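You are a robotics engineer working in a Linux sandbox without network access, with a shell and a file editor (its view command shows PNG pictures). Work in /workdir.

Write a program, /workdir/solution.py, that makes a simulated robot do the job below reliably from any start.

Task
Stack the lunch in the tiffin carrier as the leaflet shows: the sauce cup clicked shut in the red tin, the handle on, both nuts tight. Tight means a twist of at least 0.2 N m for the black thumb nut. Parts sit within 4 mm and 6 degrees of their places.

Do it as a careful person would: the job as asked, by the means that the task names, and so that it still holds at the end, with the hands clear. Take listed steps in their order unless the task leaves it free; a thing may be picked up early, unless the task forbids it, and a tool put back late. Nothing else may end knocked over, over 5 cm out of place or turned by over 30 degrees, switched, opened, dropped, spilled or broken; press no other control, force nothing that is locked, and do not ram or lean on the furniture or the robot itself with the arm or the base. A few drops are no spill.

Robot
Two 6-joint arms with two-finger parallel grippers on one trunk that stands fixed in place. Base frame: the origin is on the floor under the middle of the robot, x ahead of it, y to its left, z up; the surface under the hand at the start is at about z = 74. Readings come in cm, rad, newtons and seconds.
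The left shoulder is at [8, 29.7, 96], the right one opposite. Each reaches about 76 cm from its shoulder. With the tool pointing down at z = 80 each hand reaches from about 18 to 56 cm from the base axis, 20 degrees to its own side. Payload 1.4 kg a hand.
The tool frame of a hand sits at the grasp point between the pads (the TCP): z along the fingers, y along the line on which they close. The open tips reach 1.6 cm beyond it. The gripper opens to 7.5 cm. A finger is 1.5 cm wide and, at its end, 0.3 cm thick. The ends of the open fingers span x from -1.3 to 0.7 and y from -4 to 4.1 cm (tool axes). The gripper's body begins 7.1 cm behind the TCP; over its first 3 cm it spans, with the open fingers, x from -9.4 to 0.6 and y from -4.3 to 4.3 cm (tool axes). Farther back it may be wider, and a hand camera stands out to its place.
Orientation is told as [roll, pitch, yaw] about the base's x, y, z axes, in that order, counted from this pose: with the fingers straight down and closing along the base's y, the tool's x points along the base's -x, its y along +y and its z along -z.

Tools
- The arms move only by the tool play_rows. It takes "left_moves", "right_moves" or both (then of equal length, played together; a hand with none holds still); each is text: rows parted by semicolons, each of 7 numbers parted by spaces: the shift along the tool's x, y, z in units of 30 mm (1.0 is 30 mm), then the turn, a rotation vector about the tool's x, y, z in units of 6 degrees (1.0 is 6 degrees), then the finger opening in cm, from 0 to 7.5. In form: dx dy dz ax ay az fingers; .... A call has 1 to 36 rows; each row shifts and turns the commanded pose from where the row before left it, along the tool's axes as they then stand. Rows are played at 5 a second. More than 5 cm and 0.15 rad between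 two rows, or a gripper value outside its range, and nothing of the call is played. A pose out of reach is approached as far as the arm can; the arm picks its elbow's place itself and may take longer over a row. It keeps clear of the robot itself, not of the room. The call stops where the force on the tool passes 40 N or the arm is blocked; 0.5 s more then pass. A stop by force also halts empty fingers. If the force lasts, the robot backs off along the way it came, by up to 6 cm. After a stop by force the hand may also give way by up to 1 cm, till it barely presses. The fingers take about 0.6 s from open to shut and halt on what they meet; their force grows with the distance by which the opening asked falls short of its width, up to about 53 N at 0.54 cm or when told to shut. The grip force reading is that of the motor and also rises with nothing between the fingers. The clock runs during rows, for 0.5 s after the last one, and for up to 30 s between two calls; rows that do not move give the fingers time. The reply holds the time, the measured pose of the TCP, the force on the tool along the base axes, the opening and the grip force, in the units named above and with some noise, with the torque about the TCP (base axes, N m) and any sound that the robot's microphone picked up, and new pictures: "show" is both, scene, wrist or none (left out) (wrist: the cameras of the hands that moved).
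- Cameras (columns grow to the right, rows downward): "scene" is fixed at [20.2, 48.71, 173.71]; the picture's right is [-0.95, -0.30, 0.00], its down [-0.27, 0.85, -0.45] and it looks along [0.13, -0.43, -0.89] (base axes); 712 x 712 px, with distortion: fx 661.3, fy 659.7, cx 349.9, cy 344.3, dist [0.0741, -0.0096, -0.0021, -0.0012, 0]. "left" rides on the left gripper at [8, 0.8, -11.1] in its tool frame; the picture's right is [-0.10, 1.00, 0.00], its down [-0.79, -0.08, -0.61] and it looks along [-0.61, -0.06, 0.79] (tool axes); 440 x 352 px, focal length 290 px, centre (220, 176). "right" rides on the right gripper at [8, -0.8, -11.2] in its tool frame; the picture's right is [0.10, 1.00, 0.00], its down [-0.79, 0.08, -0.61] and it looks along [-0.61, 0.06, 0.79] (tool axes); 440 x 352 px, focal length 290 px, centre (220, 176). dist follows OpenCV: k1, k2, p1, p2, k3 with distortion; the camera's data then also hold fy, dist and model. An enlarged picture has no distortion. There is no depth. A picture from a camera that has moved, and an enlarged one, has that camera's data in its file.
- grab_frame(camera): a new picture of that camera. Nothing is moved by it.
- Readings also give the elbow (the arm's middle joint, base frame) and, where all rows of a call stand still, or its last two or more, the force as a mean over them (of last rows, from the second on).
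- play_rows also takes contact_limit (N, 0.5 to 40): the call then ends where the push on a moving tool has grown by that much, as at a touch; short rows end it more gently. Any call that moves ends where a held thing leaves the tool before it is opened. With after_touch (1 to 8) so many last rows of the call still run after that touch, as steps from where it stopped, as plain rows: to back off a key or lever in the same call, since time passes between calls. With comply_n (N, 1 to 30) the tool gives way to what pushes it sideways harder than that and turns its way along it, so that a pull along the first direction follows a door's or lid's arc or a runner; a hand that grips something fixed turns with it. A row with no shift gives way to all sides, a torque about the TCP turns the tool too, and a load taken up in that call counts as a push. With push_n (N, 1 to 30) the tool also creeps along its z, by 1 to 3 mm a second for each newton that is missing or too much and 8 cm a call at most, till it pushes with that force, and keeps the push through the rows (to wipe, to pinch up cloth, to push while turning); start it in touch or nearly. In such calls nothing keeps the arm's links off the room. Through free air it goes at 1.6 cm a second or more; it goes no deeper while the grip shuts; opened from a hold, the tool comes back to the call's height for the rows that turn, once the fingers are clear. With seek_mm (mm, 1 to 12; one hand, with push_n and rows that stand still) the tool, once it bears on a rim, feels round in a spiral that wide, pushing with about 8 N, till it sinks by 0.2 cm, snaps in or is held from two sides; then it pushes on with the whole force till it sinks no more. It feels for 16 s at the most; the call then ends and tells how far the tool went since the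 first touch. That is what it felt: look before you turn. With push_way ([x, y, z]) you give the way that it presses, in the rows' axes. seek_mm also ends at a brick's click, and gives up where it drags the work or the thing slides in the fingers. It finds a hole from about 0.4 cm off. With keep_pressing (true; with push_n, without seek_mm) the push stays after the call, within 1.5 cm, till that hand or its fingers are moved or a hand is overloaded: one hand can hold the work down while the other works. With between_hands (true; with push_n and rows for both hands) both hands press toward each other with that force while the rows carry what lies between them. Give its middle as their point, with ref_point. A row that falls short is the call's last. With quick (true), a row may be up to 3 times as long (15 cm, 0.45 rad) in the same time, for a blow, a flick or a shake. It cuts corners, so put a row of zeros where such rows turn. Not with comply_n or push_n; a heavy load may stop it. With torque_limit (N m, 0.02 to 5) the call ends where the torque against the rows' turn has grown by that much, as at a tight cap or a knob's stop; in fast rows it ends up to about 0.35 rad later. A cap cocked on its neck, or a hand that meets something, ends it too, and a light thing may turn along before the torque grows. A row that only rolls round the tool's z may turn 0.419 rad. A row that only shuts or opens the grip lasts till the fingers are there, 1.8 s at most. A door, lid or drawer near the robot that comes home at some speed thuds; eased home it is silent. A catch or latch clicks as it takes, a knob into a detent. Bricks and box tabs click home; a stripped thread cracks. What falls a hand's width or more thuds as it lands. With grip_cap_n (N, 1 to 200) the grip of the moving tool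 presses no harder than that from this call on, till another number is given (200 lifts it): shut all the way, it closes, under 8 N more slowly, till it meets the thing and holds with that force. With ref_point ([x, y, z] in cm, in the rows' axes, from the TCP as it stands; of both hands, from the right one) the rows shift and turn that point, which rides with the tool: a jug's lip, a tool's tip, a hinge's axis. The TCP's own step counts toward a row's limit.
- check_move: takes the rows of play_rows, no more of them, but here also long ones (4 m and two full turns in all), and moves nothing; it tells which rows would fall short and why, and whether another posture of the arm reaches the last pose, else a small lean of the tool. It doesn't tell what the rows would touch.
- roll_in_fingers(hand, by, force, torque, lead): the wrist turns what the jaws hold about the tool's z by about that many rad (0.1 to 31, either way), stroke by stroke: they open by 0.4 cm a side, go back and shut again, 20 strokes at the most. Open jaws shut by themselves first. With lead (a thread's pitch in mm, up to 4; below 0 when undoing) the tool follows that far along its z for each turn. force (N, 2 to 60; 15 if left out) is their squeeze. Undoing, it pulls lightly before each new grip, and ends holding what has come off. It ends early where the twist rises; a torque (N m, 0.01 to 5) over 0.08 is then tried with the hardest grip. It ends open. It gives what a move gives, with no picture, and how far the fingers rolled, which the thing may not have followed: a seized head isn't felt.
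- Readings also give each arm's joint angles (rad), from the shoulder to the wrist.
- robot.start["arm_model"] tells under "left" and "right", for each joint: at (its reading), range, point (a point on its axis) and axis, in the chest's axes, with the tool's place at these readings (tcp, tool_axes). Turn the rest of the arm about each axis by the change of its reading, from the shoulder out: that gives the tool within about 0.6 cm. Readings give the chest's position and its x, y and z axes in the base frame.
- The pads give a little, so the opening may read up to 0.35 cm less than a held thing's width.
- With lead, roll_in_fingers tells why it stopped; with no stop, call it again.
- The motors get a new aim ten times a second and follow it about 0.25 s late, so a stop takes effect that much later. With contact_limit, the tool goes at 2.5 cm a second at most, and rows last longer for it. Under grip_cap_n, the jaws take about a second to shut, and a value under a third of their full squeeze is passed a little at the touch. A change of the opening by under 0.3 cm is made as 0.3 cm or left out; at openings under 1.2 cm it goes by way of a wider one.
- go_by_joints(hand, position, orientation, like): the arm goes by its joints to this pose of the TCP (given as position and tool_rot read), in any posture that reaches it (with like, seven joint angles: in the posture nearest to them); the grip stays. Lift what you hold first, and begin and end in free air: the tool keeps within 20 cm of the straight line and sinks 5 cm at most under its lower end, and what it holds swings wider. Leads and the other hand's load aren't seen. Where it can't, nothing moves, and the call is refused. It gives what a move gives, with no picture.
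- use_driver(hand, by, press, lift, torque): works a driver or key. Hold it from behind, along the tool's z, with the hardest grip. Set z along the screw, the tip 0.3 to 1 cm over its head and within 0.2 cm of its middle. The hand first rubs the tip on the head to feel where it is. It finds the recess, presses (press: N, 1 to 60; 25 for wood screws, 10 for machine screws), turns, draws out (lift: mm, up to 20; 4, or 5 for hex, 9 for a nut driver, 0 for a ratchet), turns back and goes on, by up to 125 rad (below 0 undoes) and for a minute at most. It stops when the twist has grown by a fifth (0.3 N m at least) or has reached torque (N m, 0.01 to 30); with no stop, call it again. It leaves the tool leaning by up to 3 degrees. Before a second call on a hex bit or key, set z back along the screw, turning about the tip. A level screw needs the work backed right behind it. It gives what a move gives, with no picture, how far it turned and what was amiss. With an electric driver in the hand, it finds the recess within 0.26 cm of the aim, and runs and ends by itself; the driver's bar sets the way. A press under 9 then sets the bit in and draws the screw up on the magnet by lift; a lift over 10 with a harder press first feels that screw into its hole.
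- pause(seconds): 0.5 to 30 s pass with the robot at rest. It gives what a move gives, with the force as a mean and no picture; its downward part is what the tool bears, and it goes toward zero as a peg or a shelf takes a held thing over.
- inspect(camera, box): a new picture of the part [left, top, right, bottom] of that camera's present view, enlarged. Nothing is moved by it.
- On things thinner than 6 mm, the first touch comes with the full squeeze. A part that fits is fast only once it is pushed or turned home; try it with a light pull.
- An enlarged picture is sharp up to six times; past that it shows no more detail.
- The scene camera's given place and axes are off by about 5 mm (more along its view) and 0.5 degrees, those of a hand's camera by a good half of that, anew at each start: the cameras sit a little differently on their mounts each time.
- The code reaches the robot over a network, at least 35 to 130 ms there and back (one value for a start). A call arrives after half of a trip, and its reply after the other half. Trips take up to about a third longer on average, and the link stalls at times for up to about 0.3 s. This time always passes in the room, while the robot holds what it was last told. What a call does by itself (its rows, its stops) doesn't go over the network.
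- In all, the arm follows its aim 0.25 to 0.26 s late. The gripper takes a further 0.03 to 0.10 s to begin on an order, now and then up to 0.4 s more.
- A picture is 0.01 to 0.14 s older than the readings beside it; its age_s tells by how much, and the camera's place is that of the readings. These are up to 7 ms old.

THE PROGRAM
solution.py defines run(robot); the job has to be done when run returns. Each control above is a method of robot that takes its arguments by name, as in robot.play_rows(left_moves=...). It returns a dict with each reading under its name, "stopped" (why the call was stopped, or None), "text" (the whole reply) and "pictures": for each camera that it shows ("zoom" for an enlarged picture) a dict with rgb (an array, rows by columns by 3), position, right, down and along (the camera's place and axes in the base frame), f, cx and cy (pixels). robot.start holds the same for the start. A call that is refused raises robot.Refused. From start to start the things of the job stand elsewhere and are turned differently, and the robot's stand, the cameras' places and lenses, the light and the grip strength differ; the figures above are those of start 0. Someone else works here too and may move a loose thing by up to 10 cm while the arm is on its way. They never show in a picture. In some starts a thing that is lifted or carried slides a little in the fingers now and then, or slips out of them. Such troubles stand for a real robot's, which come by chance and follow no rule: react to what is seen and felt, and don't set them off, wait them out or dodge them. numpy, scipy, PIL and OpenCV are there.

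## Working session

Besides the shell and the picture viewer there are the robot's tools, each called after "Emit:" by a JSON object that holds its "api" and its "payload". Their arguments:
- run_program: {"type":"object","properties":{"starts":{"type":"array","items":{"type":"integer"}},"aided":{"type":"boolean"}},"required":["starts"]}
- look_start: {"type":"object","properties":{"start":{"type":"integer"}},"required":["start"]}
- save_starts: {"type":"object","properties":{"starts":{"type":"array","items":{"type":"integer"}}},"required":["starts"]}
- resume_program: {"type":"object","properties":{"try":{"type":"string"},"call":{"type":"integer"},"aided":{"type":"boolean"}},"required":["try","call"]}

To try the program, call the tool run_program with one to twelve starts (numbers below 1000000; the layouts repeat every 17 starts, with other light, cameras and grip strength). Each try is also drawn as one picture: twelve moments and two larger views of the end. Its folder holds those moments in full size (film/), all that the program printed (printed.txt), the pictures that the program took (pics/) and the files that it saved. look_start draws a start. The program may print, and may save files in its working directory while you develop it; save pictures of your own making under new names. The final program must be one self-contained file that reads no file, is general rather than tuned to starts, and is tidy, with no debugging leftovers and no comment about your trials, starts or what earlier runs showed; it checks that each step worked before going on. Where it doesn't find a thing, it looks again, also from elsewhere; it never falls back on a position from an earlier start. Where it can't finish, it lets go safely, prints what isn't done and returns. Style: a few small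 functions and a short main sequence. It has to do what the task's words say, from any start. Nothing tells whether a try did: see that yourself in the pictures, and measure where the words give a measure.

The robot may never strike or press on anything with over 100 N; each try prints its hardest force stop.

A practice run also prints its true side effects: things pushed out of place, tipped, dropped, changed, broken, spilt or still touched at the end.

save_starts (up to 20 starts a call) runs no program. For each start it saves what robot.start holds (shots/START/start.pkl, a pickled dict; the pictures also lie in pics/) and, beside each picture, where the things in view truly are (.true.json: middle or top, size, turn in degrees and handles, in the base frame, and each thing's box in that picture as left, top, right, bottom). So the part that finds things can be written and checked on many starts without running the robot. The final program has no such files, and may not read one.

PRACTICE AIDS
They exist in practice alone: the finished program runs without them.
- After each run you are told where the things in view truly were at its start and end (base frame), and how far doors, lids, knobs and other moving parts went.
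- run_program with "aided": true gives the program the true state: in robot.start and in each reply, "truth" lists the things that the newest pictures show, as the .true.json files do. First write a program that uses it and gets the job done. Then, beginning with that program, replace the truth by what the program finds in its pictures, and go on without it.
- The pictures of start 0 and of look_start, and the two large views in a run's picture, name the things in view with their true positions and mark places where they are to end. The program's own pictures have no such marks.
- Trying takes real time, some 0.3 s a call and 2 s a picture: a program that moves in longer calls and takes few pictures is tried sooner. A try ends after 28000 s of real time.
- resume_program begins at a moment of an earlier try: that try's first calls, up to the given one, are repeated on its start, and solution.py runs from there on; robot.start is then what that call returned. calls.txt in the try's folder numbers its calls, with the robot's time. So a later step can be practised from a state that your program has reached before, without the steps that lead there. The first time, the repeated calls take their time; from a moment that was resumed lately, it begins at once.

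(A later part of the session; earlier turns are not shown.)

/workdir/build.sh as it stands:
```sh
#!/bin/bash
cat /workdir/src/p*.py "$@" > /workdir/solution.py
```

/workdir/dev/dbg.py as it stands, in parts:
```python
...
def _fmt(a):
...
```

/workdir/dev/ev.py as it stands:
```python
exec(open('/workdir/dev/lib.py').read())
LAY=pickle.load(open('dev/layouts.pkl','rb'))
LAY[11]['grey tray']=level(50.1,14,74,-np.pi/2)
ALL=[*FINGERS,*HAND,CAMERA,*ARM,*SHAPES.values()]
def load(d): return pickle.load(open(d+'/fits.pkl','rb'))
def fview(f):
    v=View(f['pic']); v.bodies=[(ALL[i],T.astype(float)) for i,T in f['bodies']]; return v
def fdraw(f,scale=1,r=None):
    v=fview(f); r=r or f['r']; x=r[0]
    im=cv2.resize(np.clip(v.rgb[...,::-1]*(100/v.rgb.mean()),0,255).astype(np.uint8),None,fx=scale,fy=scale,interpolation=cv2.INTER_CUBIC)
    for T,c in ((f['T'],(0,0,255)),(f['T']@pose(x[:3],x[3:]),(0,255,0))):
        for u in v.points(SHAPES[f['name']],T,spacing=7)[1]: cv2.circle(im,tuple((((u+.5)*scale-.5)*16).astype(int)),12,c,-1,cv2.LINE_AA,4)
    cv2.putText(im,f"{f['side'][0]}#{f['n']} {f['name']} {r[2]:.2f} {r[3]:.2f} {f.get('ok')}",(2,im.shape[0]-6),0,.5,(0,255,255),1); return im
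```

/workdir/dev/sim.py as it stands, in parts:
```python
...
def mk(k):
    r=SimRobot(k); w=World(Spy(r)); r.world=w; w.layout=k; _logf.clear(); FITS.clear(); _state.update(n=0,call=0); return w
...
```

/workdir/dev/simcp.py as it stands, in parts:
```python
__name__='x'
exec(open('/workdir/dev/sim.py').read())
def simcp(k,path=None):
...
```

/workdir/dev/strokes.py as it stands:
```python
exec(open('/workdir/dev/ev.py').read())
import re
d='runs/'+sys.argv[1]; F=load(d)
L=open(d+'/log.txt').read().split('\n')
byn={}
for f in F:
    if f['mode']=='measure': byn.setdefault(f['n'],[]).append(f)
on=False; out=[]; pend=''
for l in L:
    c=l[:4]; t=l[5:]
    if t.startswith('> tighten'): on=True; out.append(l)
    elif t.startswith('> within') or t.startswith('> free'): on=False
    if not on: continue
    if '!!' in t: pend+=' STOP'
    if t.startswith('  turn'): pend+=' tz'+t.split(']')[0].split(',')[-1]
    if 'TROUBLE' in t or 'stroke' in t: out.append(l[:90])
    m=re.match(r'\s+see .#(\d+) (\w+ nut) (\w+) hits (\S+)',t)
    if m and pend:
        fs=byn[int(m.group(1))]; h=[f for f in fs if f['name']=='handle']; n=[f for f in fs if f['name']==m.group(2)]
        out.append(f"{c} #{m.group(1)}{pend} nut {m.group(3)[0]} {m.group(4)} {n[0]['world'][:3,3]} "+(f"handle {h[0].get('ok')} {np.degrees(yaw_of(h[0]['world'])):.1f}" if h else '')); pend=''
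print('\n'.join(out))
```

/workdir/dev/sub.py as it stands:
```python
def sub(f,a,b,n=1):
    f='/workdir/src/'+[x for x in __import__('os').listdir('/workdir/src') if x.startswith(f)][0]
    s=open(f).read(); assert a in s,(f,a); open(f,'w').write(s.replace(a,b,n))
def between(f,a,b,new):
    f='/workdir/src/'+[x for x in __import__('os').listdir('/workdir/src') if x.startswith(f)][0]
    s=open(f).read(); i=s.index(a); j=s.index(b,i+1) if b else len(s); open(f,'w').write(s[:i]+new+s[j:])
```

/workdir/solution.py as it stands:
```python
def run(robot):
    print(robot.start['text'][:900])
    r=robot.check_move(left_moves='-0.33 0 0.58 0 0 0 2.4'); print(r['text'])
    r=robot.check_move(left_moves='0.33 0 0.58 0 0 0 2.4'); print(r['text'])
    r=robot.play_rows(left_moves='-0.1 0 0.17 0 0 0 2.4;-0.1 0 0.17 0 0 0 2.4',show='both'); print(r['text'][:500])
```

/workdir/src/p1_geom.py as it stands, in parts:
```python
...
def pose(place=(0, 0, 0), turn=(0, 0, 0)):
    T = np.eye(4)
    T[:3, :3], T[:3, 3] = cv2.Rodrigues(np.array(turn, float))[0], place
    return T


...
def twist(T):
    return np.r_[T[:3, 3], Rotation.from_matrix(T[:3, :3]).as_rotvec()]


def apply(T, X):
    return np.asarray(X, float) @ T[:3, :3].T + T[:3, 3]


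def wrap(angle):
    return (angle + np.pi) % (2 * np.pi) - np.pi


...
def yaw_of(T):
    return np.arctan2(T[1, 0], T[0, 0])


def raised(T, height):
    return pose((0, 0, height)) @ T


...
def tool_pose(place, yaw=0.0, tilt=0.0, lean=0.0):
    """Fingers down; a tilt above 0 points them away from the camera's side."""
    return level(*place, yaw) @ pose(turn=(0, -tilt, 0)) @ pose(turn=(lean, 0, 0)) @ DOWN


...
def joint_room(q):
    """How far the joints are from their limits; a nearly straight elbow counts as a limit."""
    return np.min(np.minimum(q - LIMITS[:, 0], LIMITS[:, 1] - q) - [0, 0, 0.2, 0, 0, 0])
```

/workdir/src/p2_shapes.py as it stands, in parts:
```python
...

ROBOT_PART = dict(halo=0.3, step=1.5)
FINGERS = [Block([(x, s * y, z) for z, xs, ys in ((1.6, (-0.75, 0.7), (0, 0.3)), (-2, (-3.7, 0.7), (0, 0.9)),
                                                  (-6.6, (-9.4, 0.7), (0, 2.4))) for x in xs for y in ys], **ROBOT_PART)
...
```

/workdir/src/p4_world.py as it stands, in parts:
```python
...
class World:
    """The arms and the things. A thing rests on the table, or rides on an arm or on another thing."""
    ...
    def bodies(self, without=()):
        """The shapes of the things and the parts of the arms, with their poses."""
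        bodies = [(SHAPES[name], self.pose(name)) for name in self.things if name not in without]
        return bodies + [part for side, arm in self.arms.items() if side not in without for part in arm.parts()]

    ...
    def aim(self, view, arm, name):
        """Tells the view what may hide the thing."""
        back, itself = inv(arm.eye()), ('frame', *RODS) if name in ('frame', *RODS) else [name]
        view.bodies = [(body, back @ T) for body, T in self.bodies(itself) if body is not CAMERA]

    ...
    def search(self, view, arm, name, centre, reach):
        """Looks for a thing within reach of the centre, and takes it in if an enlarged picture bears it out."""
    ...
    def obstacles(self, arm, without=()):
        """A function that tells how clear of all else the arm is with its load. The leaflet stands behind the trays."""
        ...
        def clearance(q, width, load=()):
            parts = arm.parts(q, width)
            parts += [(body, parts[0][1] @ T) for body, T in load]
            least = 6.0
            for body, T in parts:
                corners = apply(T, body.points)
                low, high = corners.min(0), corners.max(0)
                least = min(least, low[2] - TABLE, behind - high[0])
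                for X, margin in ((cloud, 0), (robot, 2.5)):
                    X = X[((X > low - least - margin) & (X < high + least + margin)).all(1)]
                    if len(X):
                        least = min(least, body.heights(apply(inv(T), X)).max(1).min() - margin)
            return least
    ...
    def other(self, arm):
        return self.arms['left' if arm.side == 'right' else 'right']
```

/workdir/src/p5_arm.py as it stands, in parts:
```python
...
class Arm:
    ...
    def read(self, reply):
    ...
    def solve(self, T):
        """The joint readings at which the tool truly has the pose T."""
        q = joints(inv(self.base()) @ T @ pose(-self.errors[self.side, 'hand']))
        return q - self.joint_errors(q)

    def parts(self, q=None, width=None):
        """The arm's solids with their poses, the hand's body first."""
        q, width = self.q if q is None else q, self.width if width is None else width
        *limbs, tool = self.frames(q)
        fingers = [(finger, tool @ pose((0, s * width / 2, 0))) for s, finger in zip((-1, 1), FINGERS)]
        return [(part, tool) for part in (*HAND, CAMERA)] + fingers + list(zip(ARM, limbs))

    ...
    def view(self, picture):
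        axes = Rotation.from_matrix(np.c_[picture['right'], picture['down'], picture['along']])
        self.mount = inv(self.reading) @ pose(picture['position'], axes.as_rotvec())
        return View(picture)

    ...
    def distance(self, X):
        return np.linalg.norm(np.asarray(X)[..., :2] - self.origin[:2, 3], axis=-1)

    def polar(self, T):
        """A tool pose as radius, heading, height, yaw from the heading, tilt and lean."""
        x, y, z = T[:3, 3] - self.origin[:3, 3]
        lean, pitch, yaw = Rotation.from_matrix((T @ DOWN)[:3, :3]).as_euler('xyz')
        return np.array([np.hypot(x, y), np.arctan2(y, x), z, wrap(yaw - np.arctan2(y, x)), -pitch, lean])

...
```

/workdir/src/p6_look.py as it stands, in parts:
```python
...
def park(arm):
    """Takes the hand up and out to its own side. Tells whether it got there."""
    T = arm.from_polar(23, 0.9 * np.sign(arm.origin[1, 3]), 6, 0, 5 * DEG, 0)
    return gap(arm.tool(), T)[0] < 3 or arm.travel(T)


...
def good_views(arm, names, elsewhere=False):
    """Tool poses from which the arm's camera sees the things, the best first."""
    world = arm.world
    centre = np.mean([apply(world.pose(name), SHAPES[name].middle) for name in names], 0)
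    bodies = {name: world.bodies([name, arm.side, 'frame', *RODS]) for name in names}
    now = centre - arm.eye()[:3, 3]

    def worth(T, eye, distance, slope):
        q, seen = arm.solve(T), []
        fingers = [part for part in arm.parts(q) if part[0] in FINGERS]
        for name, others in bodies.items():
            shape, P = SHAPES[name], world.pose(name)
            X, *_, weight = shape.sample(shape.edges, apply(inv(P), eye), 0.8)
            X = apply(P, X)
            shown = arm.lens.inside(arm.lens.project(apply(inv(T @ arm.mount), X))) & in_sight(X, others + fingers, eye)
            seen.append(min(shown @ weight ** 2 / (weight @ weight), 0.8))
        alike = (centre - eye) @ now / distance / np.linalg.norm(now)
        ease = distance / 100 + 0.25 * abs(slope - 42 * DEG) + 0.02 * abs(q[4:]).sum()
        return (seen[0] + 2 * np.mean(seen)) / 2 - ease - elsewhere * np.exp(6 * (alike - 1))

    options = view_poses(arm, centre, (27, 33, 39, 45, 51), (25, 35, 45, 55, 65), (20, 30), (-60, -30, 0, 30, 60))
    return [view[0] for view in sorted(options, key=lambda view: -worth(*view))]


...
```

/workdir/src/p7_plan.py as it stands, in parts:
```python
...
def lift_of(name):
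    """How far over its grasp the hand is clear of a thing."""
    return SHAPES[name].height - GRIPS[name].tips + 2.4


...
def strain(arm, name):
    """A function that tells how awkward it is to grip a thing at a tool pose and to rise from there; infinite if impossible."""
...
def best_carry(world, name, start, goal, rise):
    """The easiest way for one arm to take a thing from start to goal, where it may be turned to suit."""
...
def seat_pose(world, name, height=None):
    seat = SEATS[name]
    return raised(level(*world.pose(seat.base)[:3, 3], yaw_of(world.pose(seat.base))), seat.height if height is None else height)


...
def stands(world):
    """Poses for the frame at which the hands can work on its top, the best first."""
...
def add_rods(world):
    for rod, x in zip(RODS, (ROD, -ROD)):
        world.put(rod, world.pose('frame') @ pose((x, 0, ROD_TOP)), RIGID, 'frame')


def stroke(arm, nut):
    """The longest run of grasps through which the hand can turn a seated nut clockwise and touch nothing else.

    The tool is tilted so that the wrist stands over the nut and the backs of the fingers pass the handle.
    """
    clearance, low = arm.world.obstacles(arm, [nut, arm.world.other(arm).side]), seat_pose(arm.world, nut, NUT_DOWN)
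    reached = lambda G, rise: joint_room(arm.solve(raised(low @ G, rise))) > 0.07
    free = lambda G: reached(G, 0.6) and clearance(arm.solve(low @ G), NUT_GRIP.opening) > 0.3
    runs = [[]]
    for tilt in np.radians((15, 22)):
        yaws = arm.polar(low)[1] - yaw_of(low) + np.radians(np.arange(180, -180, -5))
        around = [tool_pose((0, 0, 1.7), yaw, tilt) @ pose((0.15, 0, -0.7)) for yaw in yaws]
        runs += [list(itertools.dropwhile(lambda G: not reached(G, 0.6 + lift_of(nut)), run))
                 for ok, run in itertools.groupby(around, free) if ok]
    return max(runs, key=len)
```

```bash
cd /workdir; cat > dev/exp11.py <<'E'
import re
def run(robot):
    w=World(robot); arm=w.arms['left']
    def rows(poses):
        out=[];A=arm.reading
        for B in poses:
            D=inv(A)@B; out.append(' '.join(f'{v:.4f}' for v in (*twist(D)/ROW_UNITS,2.4))); A=B
        return ';'.join(out)
    for z in (77,80,83,87,93,100):
        line=[]
        for b in (0,15,30,45,60):
            u=np.array([np.cos(b*DEG),np.sin(b*DEG),0])
            P=[tool_pose(u*d+(0,0,z),b*DEG,30*DEG) for d in 40-0.7*np.arange(30)]
            t=robot.check_move(left_moves=rows(P))['text']
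            m=re.search(r'\(row (\d+): ([^;)]*)',t)
            if not m: line.append('ok'); continue
            T=P[int(m.group(1))-1]
            c=apply(T,(10.8,0,-12)); 
            line.append(f"b{b} r{m.group(1)} cam {c.round(1)} {m.group(2)[-12:]}")
        print(z,' | '.join(line))
E
./build.sh dev/exp11.py
```

```text
(no output)
```

Emit:
{"api": "resume_program", "payload": {"try": "019_start66", "call": 113}}

```text
start 66: the program crashed; ended at 221 s after 0 calls; force stops 0; side effects: none; picture: runs/021_start66/film.png
truly, at the start (base frame, cm): tiffin frame middle [29.2, -8.1, 83.6], turned 115.0 degrees; yellow rice tin middle [28.5, 19.8, 76.9], turned -94.0 degrees; green adobo tin middle [41.8, 19.7, 76.9], turned -87.0 degrees; red sauce tin middle [25.3, -42.2, 76.9], turned -90.0 degrees; sauce cup middle [25.8, 33.1, 75.8], turned 102.0 degrees; tiffin lid middle [40.6, -37.8, 75.9], turned -110.0 degrees; carrying handle middle [32.4, -28.2, 78.5], turned 0.0 degrees; sauce cup lid middle [33.2, 32.9, 74.9], turned 93.0 degrees; black thumb nut middle [39.0, 33.1, 75.2], turned 93.0 degrees; black thumb nut middle [47.0, 34.5, 75.2], turned -69.0 degrees; brown tray middle [32.3, -38.2, 75.0], turned -90.0 degrees; grey tray middle [34.6, 23.4, 74.7], turned -87.0 degrees
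truly, at the end (base frame, cm): tiffin frame middle [32.8, -4.3, 83.6], turned 120.0 degrees; yellow rice tin middle [28.5, 19.8, 76.9], turned -94.0 degrees; green adobo tin middle [41.8, 19.7, 76.9], turned -87.0 degrees; red sauce tin middle [25.3, -42.2, 76.9], turned -90.0 degrees; sauce cup middle [25.8, 33.1, 75.8], turned 102.0 degrees; tiffin lid middle [40.6, -37.8, 75.9], turned -110.0 degrees; carrying handle middle [32.4, -28.2, 78.5], turned 0.0 degrees; sauce cup lid middle [33.2, 32.9, 74.9], turned 93.0 degrees; black thumb nut middle [39.0, 33.1, 75.2], turned 93.0 degrees; black thumb nut middle [47.0, 34.5, 75.2], turned -69.0 degrees; grey tray middle [34.6, 23.4, 74.7], turned -87.0 degrees; brown tray middle [32.3, -38.2, 75.0], turned -90.0 degrees
Traceback (most recent call last):
  File "solution.py", line 1571, in run
    w=World(robot); arm=w.arms['left']
  File "solution.py", line 553, in __init__
    self.arms = {side: Arm(self, side) for side in ('left', 'right')}
                       ~~~^^^^^^^^^^^^
  File "solution.py", line 735, in __init__
    self.lens = self.view(self.robot.start['pictures'][side])
                          ~~~~~~~~~~~~~~~~~~~~~~~~~~~~^^^^^^
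KeyError: 'left'
```

View /workdir/runs/019_start66/pics/000_scene.png

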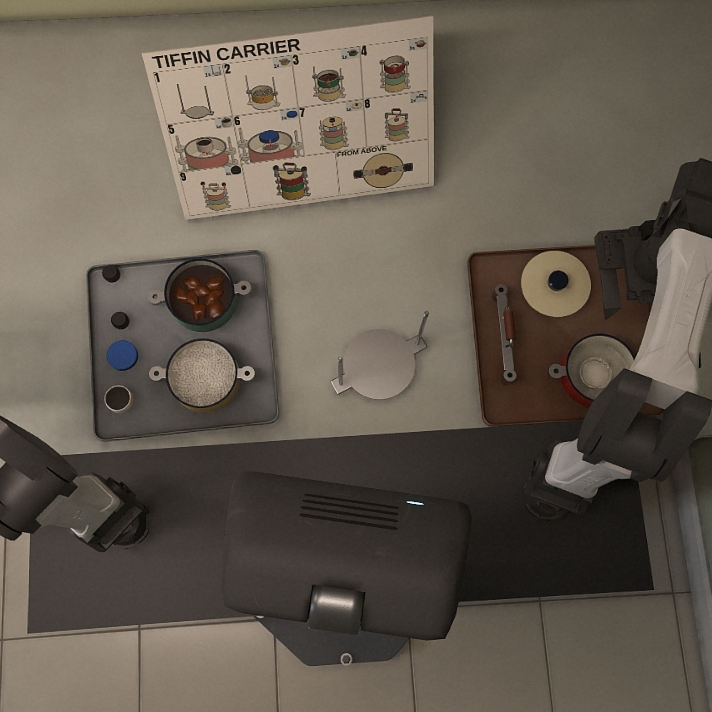

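Emit:
{"api": "run_program", "payload": {"starts": [66]}}

```text
start 66: the program ran to its end; ended at 1 s after 30 calls; force stops 0; side effects: none; picture: runs/022_start66/film.png
truly, at the start (base frame, cm): tiffin frame middle [29.2, -8.1, 83.6], turned 115.0 degrees; yellow rice tin middle [28.5, 19.8, 76.9], turned -94.0 degrees; green adobo tin middle [41.8, 19.7, 76.9], turned -87.0 degrees; red sauce tin middle [25.3, -42.2, 76.9], turned -90.0 degrees; sauce cup middle [25.8, 33.1, 75.8], turned 102.0 degrees; tiffin lid middle [40.6, -37.8, 75.9], turned -110.0 degrees; carrying handle middle [32.4, -28.2, 78.5], turned 0.0 degrees; sauce cup lid middle [33.2, 32.9, 74.9], turned 93.0 degrees; black thumb nut middle [39.0, 33.1, 75.2], turned 93.0 degrees; black thumb nut middle [47.0, 34.5, 75.2], turned -69.0 degrees; brown tray middle [32.3, -38.2, 75.0], turned -90.0 degrees; grey tray middle [34.6, 23.4, 74.7], turned -87.0 degrees
truly, at the end (base frame, cm): tiffin frame middle [29.2, -8.1, 83.6], turned 115.0 degrees; yellow rice tin middle [28.5, 19.8, 76.9], turned -94.0 degrees; green adobo tin middle [41.8, 19.7, 76.9], turned -87.0 degrees; red sauce tin middle [25.3, -42.2, 76.9], turned -90.0 degrees; sauce cup middle [25.8, 33.1, 75.8], turned 102.0 degrees; tiffin lid middle [40.6, -37.8, 75.9], turned -110.0 degrees; carrying handle middle [32.4, -28.2, 78.5], turned 0.0 degrees; sauce cup lid middle [33.2, 32.9, 74.9], turned 93.0 degrees; black thumb nut middle [39.0, 33.1, 75.2], turned 93.0 degrees; black thumb nut middle [47.0, 34.5, 75.2], turned -69.0 degrees; brown tray middle [32.3, -38.2, 75.0], turned -90.0 degrees; grey tray middle [34.6, 23.4, 74.7], turned -87.0 degrees
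77 b0 r14 cam [15.5  0.  82. ] robot's body | b15 r13 cam [15.7  4.2 82. ] robot's body | b30 r9 cam [16.5  9.5 82. ] robot's body | b45 r1 cam [17.4 17.4 82. ] robot's body | b60 r1 cam [12.3 21.3 82. ] robot's body
80 b0 r14 cam [15.5  0.  85. ] robot's body | b15 r13 cam [15.7  4.2 85. ] robot's body | b30 r9 cam [16.5  9.5 85. ] robot's body | b45 r2 cam [16.9 16.9 85. ] robot's body | b60 r1 cam [12.3 21.3 85. ] robot's body
83 ok | b15 r29 cam [ 4.9  1.3 88. ] robot's body | b30 r24 cam [ 7.4  4.3 88. ] robot's body | b45 r15 cam [10.5 10.5 88. ] robot's body | b60 r1 cam [12.3 21.3 88. ] robot's body
87 ok | ok | b30 r28 cam [ 5.   2.9 92. ] robot's body | b45 r20 cam [ 8.  8. 92.] robot's body | b60 r1 cam [12.3 21.3 92. ] robot's body
93 ok | ok | ok | b45 r27 cam [ 4.6  4.6 98. ] the shoulder | b60 r6 cam [10.6 18.3 98. ] robot's body
100 ok | ok | ok | b45 r19 cam [  8.5   8.5 105. ] the shoulder | b60 r9 cam [  9.5  16.5 105. ] the shoulder
```

```bash
cd /workdir; python3 dev/strokes.py 019_start62 | head -24;  awk '$1>=606 && $1<=625' runs/019_start62/log.txt | grep -v "tin True\|lid True\|cup \|cap " | cut -c1-150
```

```text
 582 > tighten first nut
 586   stroke left 26
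 586   stroke right 29
 600 #217 tz 0.09 nut T 0.87 [34.35 -9.05 92.6 ] handle True 122.8
 606 #218 tz 0.08 nut T 0.95 [34.36 -9.07 92.59] handle True 122.5
 611 #219 tz 0.06 nut T 0.82 [34.38 -9.06 92.51] handle True 122.5
 618 #220 tz 0.08 nut T 0.66 [34.36 -8.99 92.46] handle True 122.3
 626 #221 tz 0.07 nut T 0.85 [34.35 -9.01 92.43] handle True 122.2
 632 #222 tz 0.11 nut T 0.75 [34.41 -9.06 92.42] handle True 121.9
 638 #223 tz 0.12 nut T 0.78 [34.43 -9.05 92.37] handle True 122.0
 647 #224 tz 0.04 nut T 0.63 [34.4  -9.03 92.3 ] handle True 122.0
 653 #225 tz 0.09 nut T 0.82 [34.38 -9.01 92.28] handle True 122.0
 660 #226 tz 0.08 nut T 0.76 [34.45 -9.06 92.25] handle True 121.9
 668 #227 tz 0.12 nut T 0.75 [34.41 -8.99 92.16] handle True 121.9
 674 #228 tz 0.08 nut T 0.68 [34.4  -8.93 92.11] handle True 121.8
 681 #229 tz 0.1 nut T 0.83 [34.43 -8.97 92.09] handle True 121.8
 690 #230 tz 0.11 nut T 0.78 [34.5  -8.98 92.06] handle True 121.5
 695 #231 tz 0.08 nut T 0.84 [34.45 -8.93 91.99] handle True 121.7
 701 #232 tz 0.2 nut T 0.73 [34.49 -9.01 91.98] handle True 121.5
 710 #233 tz 0.32 nut F 0.39 [34.7  -9.18 92.2 ] handle False 120.9
 710 TROUBLE in tighten: the first nut is not where it was
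 728 > tighten first nut
 730   stroke left 24
 730   stroke right 31
 606     see r#218 handle True hits 0.92 share 0.32 x [ 0.02  0.07 -0.06] [ 0.1 -0.1 -0.2]
 606     see r#218 first nut True hits 0.95 share 1.00 x [-0.15 -0.04  0.1 ] [-0. -0. -0.]
 606 > grip right first nut 25
 608   turn [-0.04, -0.04, 0.06] [-3.3, -2.8, 0.8]
 611     see r#219 handle True hits 0.90 share 0.30 x [-0.    0.02 -0.08] [ 0.2 -0.1 -0.1]
 611     see r#219 first nut True hits 0.82 share 1.00 x [-0.11 -0.03  0.04] [-0.  0. -0.]
 612    move r by [ 0.05 -0.07  0.04] err [-0.06  0.06 -0.06] [ 0.1 -0.1 -0.2] F [3.2, 1.1, 0.3] w 3.57
 613    move r by [ 0.06 -0.06  0.06] err [ 0.09 -0.01  0.05] [-0.   0.  -0.1] F [-4.0, -3.4, -1.0] w 3.57
 613 > grip right first nut 25
 615   turn [0.0, 0.01, 0.08] [-3.2, -3.6, 0.1]
 618     see r#220 handle True hits 0.95 share 0.31 x [ 0.02  0.02 -0.06] [ 0.1 -0.1 -0.2]
 618     see r#220 first nut True hits 0.66 share 1.00 x [-0.02 -0.01  0.03] [-0.  0. -0.]
 619    move r by [-0.09  0.04 -0.16] err [ 0.07 -0.02  0.05] [ 0.3 -0.  -0.4] F [-3.5, -1.8, -1.3] w 3.57
 620    move r by [-0.07  0.02 -0.05] err [-0.01  0.08 -0.07] [-0.1  0.3 -0.3] F [-0.4, -0.9, -0.3] w 3.57
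 621    move r by [ 0.01 -0.08  0.07] err [-0.   -0.07  0.04] [-0.2  0.   0.2] F [-3.0, -2.7, -2.5] w 3.57
 621 > grip right first nut 25
 623   turn [-0.05, 0.04, 0.07] [-3.4, -2.2, 4.9]
```

```bash
cd /workdir; python3 dev/strokes.py 019_start57 | cut -c1-90 | head -42;  python3 dev/strokes.py 019_start59 | grep -B1 -A1 "STOP\|nut F" | cut -c1-90; python3 dev/strokes.py 019_start63 | grep -B1 -A1 "STOP" | cut -c1-90
```

```text
 735 > tighten first nut
 738   stroke left 32
 738   stroke right 13
 752 #263 tz 0.05 nut T 0.72 [38.52  6.69 92.54] handle True -92.1
 760 #264 tz 0.06 nut T 0.75 [38.54  6.65 92.51] handle True -92.3
 768 #265 tz 0.07 nut T 0.71 [38.48  6.59 92.53] handle True -92.3
 775 #266 tz 0.04 nut T 0.82 [38.51  6.58 92.47] handle True -92.1
 784 #267 tz 0.07 nut T 0.96 [38.58  6.61 92.39] handle True -92.1
 793 #268 tz 0.05 nut T 0.96 [38.65  6.63 92.32] handle True -92.2
 799 #269 tz 0.03 nut T 0.95 [38.69  6.65 92.26] handle True -92.5
 808 #270 tz 0.08 nut T 0.95 [38.71  6.62 92.22] handle True -92.7
 817 #271 tz 0.08 nut T 0.94 [38.71  6.59 92.18] handle True -92.8
 824 #272 tz 0.02 nut T 0.94 [38.72  6.59 92.14] handle True -93.0
 831 #273 tz 0.05 nut T 0.98 [38.67  6.54 92.13] handle True -93.1
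 838 #274 tz 0.11 nut T 0.83 [38.75  6.57 92.08] handle True -93.2
 846 #275 tz 0.01 nut T 0.98 [38.77  6.55 92.04] handle True -93.3
 855 #276 tz 0.12 nut T 0.98 [38.8   6.55 92.  ] handle True -93.4
 862 #277 tz 0.04 nut F 0.23 [38.96  6.9  91.88] handle False -93.4
 862 TROUBLE in tighten: the first nut is not where it was
 878 > tighten first nut
 880   stroke left 26
 880   stroke right 22
 896 #287 STOP tz -0.02 nut T 0.67 [39.68  4.72 91.97] handle None -146.8
 905 #288 STOP tz -0.22 nut T 0.85 [39.8   4.03 91.9 ] 
 945 > tighten second nut
 949   stroke left 38
 949   stroke right 41
 966 #304 tz 0.07 tz 0.07 nut T 0.72 [27.28 -1.88 92.52] handle True -155.9
 976 #305 tz 0.08 tz 0.07 nut T 0.75 [27.19 -1.82 92.41] handle True -155.9
 985 #306 tz 0.08 tz 0.03 nut T 0.78 [27.26 -1.86 92.42] handle True -155.9
 995 #307 tz 0.06 tz 0.07 nut T 0.85 [27.29 -1.86 92.37] handle True -156.0
1003 #308 tz 0.08 tz 0.09 nut T 0.88 [27.28 -1.84 92.3 ] handle True -155.9
1013 #309 tz 0.07 tz 0.06 nut T 0.86 [27.21 -1.82 92.23] handle True -155.9
1024 #310 tz 0.06 tz 0.06 nut T 0.85 [27.29 -1.85 92.2 ] handle True -156.1
1035 #311 tz 0.04 tz 0.05 nut T 0.87 [27.18 -1.79 92.09] handle True -155.8
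1044 #312 tz 0.04 tz 0.07 nut T 0.94 [27.29 -1.86 92.1 ] handle True -156.0
1053 #313 tz 0.06 tz 0.06 nut T 0.94 [27.29 -1.86 92.05] handle True -155.9
1062 #314 tz 0.26 tz 0.36 nut T 0.82 [27.2  -1.73 91.93] handle True -156.2
1071 #315 STOP tz -0.15 nut T 0.84 [27.15 -1.64 91.97] handle True -156.3
1080 #316 tz 0.0 tz 0.19 nut F 0.20 [27.3  -1.68 91.8 ] handle False -156.4
1080 TROUBLE in tighten: the second nut is not where it was
 683 #226 tz 0.07 tz 0.08 nut T 0.79 [29.66  2.08 92.05] handle True 120.2
 690 #227 STOP tz -0.12 nut T 0.90 [29.7   2.1  92.05] handle True 120.1
 699 #228 STOP tz -0.11 nut T 0.85 [30.6   2.04 92.03] handle True 112.4
 770 > tighten second nut
--
 879 #266 tz 0.15 tz 0.19 nut T 0.98 [ 35.87 -11.29  92.03] handle True 110.2
 886 #267 STOP tz -0.09 nut T 0.89 [ 35.87 -11.33  92.04] handle True 109.8
 892 #268 STOP tz -0.28 nut T 0.97 [ 35.81 -11.33  92.  ] handle True 109.4
 894 > tighten first nut
--
 896   stroke right 30
 914 #271 STOP tz -0.21 nut T 0.71 [31.26  2.05 91.98] handle True 105.9
 921 TROUBLE in tighten: the first nut is not where it was
 773 #267 tz 0.08 tz 0.06 nut T 0.81 [35.07  7.45 91.98] handle True 86.7
 779 #268 STOP tz -0.17 nut T 0.94 [35.49  7.32 91.95] handle True 83.9
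 787 #269 STOP tz -0.2 nut T 0.83 [35.67  7.29 91.95] handle True 80.7
 841 > tighten second nut
--
 955 #299 tz 0.19 tz 0.24 nut T 0.75 [36.2   6.97 92.02] handle True 79.7
 961 #300 STOP tz -0.15 nut T 0.71 [36.18  7.03 91.95] handle True 80.0
 970 #301 STOP tz -0.19 nut T 0.82 [36.65  6.98 91.97] handle True 77.4
 972 > tighten first nut
--
 974   stroke right 16
 986 #304 STOP tz -0.12 nut T 1.00 [36.97  6.64 91.95] handle False 80.4
 995 #305 STOP tz -0.03 nut T 0.89 [36.91  5.36 91.91] handle False 65.6
```

```bash
cd /workdir; cat dev/sim.py dev/sims.sh dev/sub.py; python3 dev/strokes.py 018_start54 | cut -c1-90 | head -20
```

```text
"""offline kinematic simulator: ideal motion, ideal fits"""
exec(open('/workdir/dev/ev.py').read())
FRICTION=FRICTION*0
class SimRobot:
    class Refused(Exception): pass
    def __init__(s,k):
        s.start=pickle.load(open(f'shots/{k}/start.pkl','rb')); s.T={}; s.w={}; s.mount={}; s.clock=0
        for d in ('left','right'):
            s.T[d]=pose(s.start[d+'_position'],Rotation.from_euler('xyz',s.start[d+'_tool_rot']).as_rotvec())@DOWN; s.w[d]=7.5; p=s.start['pictures'][d]
            s.mount[d]=inv(s.T[d])@pose(p['position'],Rotation.from_matrix(np.c_[p['right'],p['down'],p['along']]).as_rotvec())
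    def reply(s):
        r=dict(stopped=None,text='')
        for d in s.T: r.update({d+'_position':s.T[d][:3,3],d+'_tool_rot':Rotation.from_matrix((s.T[d]@DOWN)[:3,:3]).as_euler('xyz'),d+'_grip_width':s.w[d],d+'_wrist_force':[0,0,0],d+'_torque':[0,0,0]})
        return r
    def play_rows(s,**a):
        for d in s.T:
            for row in a.get(d+'_moves','').split(';') if d+'_moves' in a else ():
                v=np.array(row.split(),float); st=np.linalg.norm(v[:3])*3,np.linalg.norm(v[3:6])*6*DEG
                if st[0]>5 or st[1]>(.419 if np.abs(v[:5]).max()<1e-3 else .15): print('ROW TOO LONG',st)
                s.T[d]=s.T[d]@pose(v[:3]*3,v[3:6]*6*DEG); s.clock+=.2
                if v[6]==0 and s.w[d]>0:
                    w=s.world; tip=apply(w.arms[d].tool(),(0,0,.7)); near=lambda n:np.linalg.norm(apply(w.pose(n),SHAPES[n].points)-tip,axis=1).min()
                    if not w.load(w.arms[d]):
                        n=min([n for n in w.things if n in GRIPS],key=lambda n:near(n)-GRIPS[n].width/2); s.w[d]=GRIPS[n].width if near(n)<GRIPS[n].width/2+.8 else 0
                else: s.w[d]=v[6] if v[6] else s.w[d]
        s.clock+=.7; r=s.reply()
        if 'push_n' in a: r['text']='snap'
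        if 'torque_limit' in a:
            w=s.world; d=[d for d in s.T if d+'_moves' in a][0]; n=min(NUTS,key=lambda n:gap(w.pose(n),w.arms[d].tool())[0])
            if w.pose(n)[2,3]<seat_pose(w,n,-1.25)[2,3]: r['stopped']='torque'
            else: w.put(n,raised(w.pose(n),-.2),SEATED,'frame')
        return r
    def roll_in_fingers(s,**a): return s.reply()
    def pause(s,**a): return s.reply()
    def pic(s,d,box=(0,0,440,352)):
        C=s.T[d]@s.mount[d]; k=min(440/(box[2]-box[0]),9)
        return dict(rgb=BLANK,position=C[:3,3],right=C[:3,0],down=C[:3,1],along=C[:3,2],f=290*k,cx=(220-box[0])*k,cy=(176-box[1])*k)
    def grab_frame(s,camera): return dict(pictures={camera:s.pic(camera)} if camera!='scene' else {},text='')
    def inspect(s,camera,box): return dict(pictures=dict(zoom=s.pic(camera,box)),text='')
BLANK=np.ones((352,440,3),np.uint8)
def _init(self,p): self.rgb,self.f,self.centre,self.size,self.bodies=p['rgb'],p['f'],np.array([p['cx'],p['cy']])-.5,np.array([440,352]),[]
View.__init__=_init
def _ideal(self,shape,T,S):
    X,u,normal,sign,weight,share=self.points(shape,T)
    if len(X)<12: return np.zeros(6),S,0.,0.
    blur=np.hypot(.5,.025*self.f/np.linalg.norm(T[:3,3])); J=np.einsum('ni,nik->nk',normal,self.motion(T,X)); w=.7*weight*min(1,40/len(X))/blur**2
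    return np.zeros(6),np.linalg.inv(np.linalg.inv(S)+J.T@(J*w[:,None])),1.,share
View.fit=_ideal
exec(open('/workdir/dev/dbg.py').read())
def _survey(w):
    for a in w.arms.values(): park(a)
    for n,T in LAY[w.layout].items(): w.put(n,T,FOUND)
    for side,tray in (('right','brown tray'),('left','grey tray'),('right','frame')):
        a=w.arms[side]; park(w.other(a)); overlook(a,w.pose(tray)[:3,3]); w.look(a,list(w.things))
survey=_survey; STEPS[0]=(survey,)
def mk(k):
    r=SimRobot(k); w=World(Spy(r)); r.world=w; w.layout=k; _logf.clear(); FITS.clear(); _state.update(n=0,call=0); return w
if __name__=='__main__':
  for k in map(int,sys.argv[1:]):
    w=mk(k); t=time.time(); msg='ok'
    try:
        for st in STEPS: st[0](w,*st[1:])
        free_hands(w)
    except Trouble as e: msg=str(e); os.chdir('/tmp'); checkpoint(w,f'sim{k}'); os.chdir('/workdir')
    open(f'/tmp/sim{k}.txt','w').write('\n'.join(_logf)); out=[]
    for l in _logf:
        if '> within_reach' in l: out.append(l.split()[3][:3]+':')
        if 'doubt' in l: out.append('%d'%(100*float(l.split()[-1])))
        if '> post_w' in l: out.append('w')
        if ' stroke ' in l: out.append(l.split()[2][0]+l.split()[3])
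        if 'no route' in l: out.append('x')
        if 'relay' in l: out.append('R')
    print(k,msg,' '.join(out).replace(': ',':'),'calls',_state['call'],'t',round(time.time()-t),flush=True)
#!/bin/bash
export OMP_NUM_THREADS=1; cd /workdir; A=(); B=(); i=0
for k in ${@:-$(seq 0 16)}; do if ((i++%2)); then B+=($k); else A+=($k); fi; done
python3 dev/sim.py ${A[@]} > /tmp/o1 2>&1 & python3 dev/sim.py ${B[@]} > /tmp/o2 2>&1; wait; cat /tmp/o1 /tmp/o2 | sort -n
def sub(f,a,b,n=1):
    f='/workdir/src/'+[x for x in __import__('os').listdir('/workdir/src') if x.startswith(f)][0]
    s=open(f).read(); assert a in s,(f,a); open(f,'w').write(s.replace(a,b,n))
def between(f,a,b,new):
    f='/workdir/src/'+[x for x in __import__('os').listdir('/workdir/src') if x.startswith(f)][0]
    s=open(f).read(); i=s.index(a); j=s.index(b,i+1) if b else len(s); open(f,'w').write(s[:i]+new+s[j:])
```

```bash
cd /workdir; cp -r src src_v2
python3 - <<'E'
exec(open('dev/sub.py').read())
sub('p4',"""        bodies = [(SHAPES[name], self.pose(name)) for name in self.things if name not in without]""",
"""        bodies = [(SHAPES[name], self.pose(name)) for name in self.things if name not in (*without, *RODS)]""")
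sub('p4',"""        back, itself = inv(arm.eye()), ('frame', *RODS) if name in ('frame', *RODS) else [name]
        view.bodies = [(body, back @ T) for body, T in self.bodies(itself) if body is not CAMERA]""",
"""        back, itself = inv(arm.eye()), 'frame' if name in RODS else name
        view.bodies = [(body, back @ T) for body, T in self.bodies([itself]) if body is not CAMERA]""")
sub('p6',"world.bodies([name, arm.side, 'frame', *RODS])","world.bodies([name, arm.side, 'frame'])")
sub('p4',"""                least = min(least, low[2] - TABLE, behind - high[0])
""","""                least = min(least, low[2] - TABLE, behind - high[0], np.maximum(*(corners.T[::2].T - PLATFORM).T).min())
                if body not in ARM:
                    least = min(least, np.maximum(arm.distance(corners) - PEDESTAL[0], corners[:, 2] - PEDESTAL[1]).min())
""")
sub('p2',"ROBOT_PART = dict(halo=0.3, step=1.5)\n","PLATFORM, PEDESTAL = (17.0, 86.5), (11.0, 104.0)  # front and top of the robot's platform; radius and top of an arm's foot\nROBOT_PART = dict(halo=0.3, step=1.5)\n")
sub('p4',"np.maximum(*(corners.T[::2].T - PLATFORM).T).min())","(corners[:, ::2] - PLATFORM).max(1).min())")
between('p7','def stroke(',None,'''def nut_grasp(yaw, tilt):
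    """A grasp on a seated nut. The tilt brings the wrist over the nut, and the backs of the fingers past the handle."""
    return tool_pose((0, 0, 1.7), yaw, tilt) @ pose((0.15, 0, -0.7))


def stroke(arm, nut):
    """The longest run of grasps through which the hand can turn a seated nut clockwise and touch nothing else."""
    clearance, low = arm.world.obstacles(arm, [nut]), seat_pose(arm.world, nut, NUT_DOWN)
    reached = lambda G, rise: joint_room(arm.solve(raised(low @ G, rise))) > 0.07
    free = lambda G: reached(G, 0.6) and clearance(arm.solve(low @ G), NUT_GRIP.opening) > 0.3
    yaws, runs = arm.polar(low)[1] - yaw_of(low) + np.radians(np.arange(180, -180, -5)), [[]]
    for tilt in np.radians((15, 22)):
        runs += [list(itertools.dropwhile(lambda G: not reached(G, 0.6 + lift_of(nut)), run))
                 for ok, run in itertools.groupby([nut_grasp(yaw, tilt) for yaw in yaws], free) if ok]
    return max(runs, key=len)


def plan_turning(world, nut, other):
    """The arm and the stroke that turn a nut best while the other hand holds the carrier by the other nut, and that grasp."""
    options, T = [], seat_pose(world, other)
    away = yaw_of(T) + np.pi * (other == NUTS[0])
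    for holder in world.arms.values():
        costs, arm = strain(holder, other), world.other(holder)
        for yaw, tilt in itertools.product(np.radians(np.arange(-90, 91, 15)), np.radians((30, 45, 55))):
            G = nut_grasp(away + yaw - yaw_of(T), tilt)
            cost = costs(T @ G, lift_of(other))
            if cost < np.inf:
                holder.planned = holder.parts(holder.solve(T @ G))
                grasps, holder.planned = stroke(arm, nut), []
                options.append((cost + 100 / (len(grasps) + 0.1), arm, grasps, G))
    return min(options, key=lambda option: option[0], default=(np.inf, None, [], None))
''')
E
cat > dev/t_hold.py <<'E'
import sys; ks=[int(a) for a in sys.argv[1:]]; __name__='m'
exec(open('/workdir/dev/sim.py').read())
for k in ks:
    w=mk(k); t=time.time()
    for a in w.arms.values(): park(a)
    for n,T in LAY[k].items(): w.put(n,T,FOUND)
    for goal in stands(w):
        c=best_carry(w,'frame',w.pose('frame'),goal,lift_of('frame'))
        if c.arm: break
    w.put('frame',goal@c.turn,FOUND); add_rods(w)
    for n in SEATS: w.put(n,seat_pose(w,n),SEATED,'frame')
    out=f"{k} frame {_fmt(w.pose('frame'))}"
    for n,o in (NUTS,NUTS[::-1]):
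        cost,arm,gr,G=plan_turning(w,n,o)
        if arm: h=w.other(arm); p=h.polar(seat_pose(w,o)@G); out+=f" | {arm.side[0]} d{arm.distance(w.pose(n)[:3,3]):.0f} {5*len(gr)-5}deg cost {cost:.1f} hold r{p[0]:.0f} yaw {np.degrees(p[3]):.0f} tilt {np.degrees(p[4]):.0f} rel {np.degrees(wrap(yaw_of(G@DOWN)+np.pi*(o==NUTS[0]))):.0f}"
        else: out+=' | none'
    print(out,'t',round(time.time()-t),flush=True)
E
export OMP_NUM_THREADS=1; (python3 dev/t_hold.py 0 1 2 3 4 5 6 7 8 > /tmp/o1 2>&1 & python3 dev/t_hold.py 9 10 11 12 13 14 15 16 > /tmp/o2 2>&1; wait; cat /tmp/o1 /tmp/o2)
```

```text
0 frame [33. -4. 74.]/-60 | r d36 120deg cost 5.7 hold r36 yaw -10 tilt 45 rel 0 | l d36 175deg cost 4.8 hold r36 yaw 58 tilt 55 rel -30 t 17
1 frame [34.  0. 74.]/90 | l d36 170deg cost 4.5 hold r36 yaw 51 tilt 45 rel 0 | r d36 155deg cost 4.8 hold r36 yaw -36 tilt 45 rel 15 t 18
2 frame [ 33. -12.  74.]/150 | l d44 20deg cost 21.8 hold r36 yaw 67 tilt 55 rel -60 | r d36 80deg cost 8.3 hold r43 yaw 17 tilt 45 rel -15 t 12
3 frame [ 33. -15.  74.]/165 | l d48 0deg cost 93.1 hold r36 yaw 70 tilt 55 rel -75 | r d36 90deg cost 8.5 hold r47 yaw 20 tilt 55 rel -30 t 10
4 frame [ 33. -10.  74.]/-45 | r d35 100deg cost 6.9 hold r41 yaw 13 tilt 45 rel 0 | l d41 165deg cost 6.4 hold r35 yaw 81 tilt 55 rel -30 t 15
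5 frame [ 37. -18.  74.]/-60 | r d35 100deg cost 6.9 hold r50 yaw -3 tilt 45 rel 0 | l d50 85deg cost 9.4 hold r35 yaw 81 tilt 55 rel -30 t 10
6 frame [38.  0. 74.]/90 | l d39 165deg cost 4.6 hold r39 yaw 55 tilt 45 rel 0 | r d39 150deg cost 4.8 hold r39 yaw -40 tilt 45 rel 15 t 15
7 frame [33.  1. 74.]/-105 | r d35 155deg cost 4.8 hold r36 yaw -53 tilt 45 rel 15 | l d36 155deg cost 4.8 hold r35 yaw 47 tilt 45 rel 15 t 18
8 frame [34. -4. 74.]/120 | l d37 185deg cost 4.9 hold r37 yaw 74 tilt 55 rel -15 | r d37 115deg cost 5.8 hold r37 yaw -27 tilt 45 rel -15 t 16
9 frame [ 38. -12.  74.]/-60 | r d37 100deg cost 6.4 hold r45 yaw -9 tilt 45 rel 0 | l d46 140deg cost 5.7 hold r37 yaw 72 tilt 55 rel -30 t 13
10 frame [33.  1. 74.]/-105 | r d35 155deg cost 4.8 hold r36 yaw -53 tilt 45 rel 15 | l d36 155deg cost 4.8 hold r35 yaw 47 tilt 45 rel 15 t 19
11 frame [ 38. -17.  74.]/-60 | r d36 100deg cost 6.7 hold r49 yaw -5 tilt 45 rel 0 | l d50 95deg cost 8.1 hold r36 yaw 80 tilt 55 rel -30 t 11
12 frame [35.  0. 74.]/90 | l d37 170deg cost 4.5 hold r37 yaw 52 tilt 45 rel 0 | r d37 150deg cost 4.9 hold r37 yaw -37 tilt 45 rel 15 t 18
13 frame [ 33. -10.  74.]/135 | l d41 160deg cost 6.6 hold r35 yaw 81 tilt 55 rel -30 | r d35 100deg cost 6.8 hold r41 yaw -2 tilt 45 rel -15 t 14
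14 frame [ 37. -11.  74.]/-60 | r d37 110deg cost 6.0 hold r44 yaw -8 tilt 45 rel 0 | l d44 155deg cost 5.3 hold r37 yaw 70 tilt 55 rel -30 t 12
15 frame [33. -4. 74.]/120 | l d37 190deg cost 4.8 hold r36 yaw 73 tilt 55 rel -15 | r d36 120deg cost 5.6 hold r36 yaw -25 tilt 45 rel -15 t 17
16 frame [34.  0. 74.]/-90 | r d36 155deg cost 4.8 hold r36 yaw -36 tilt 45 rel 15 | l d36 170deg cost 4.5 hold r36 yaw 36 tilt 45 rel -15 t 17
```

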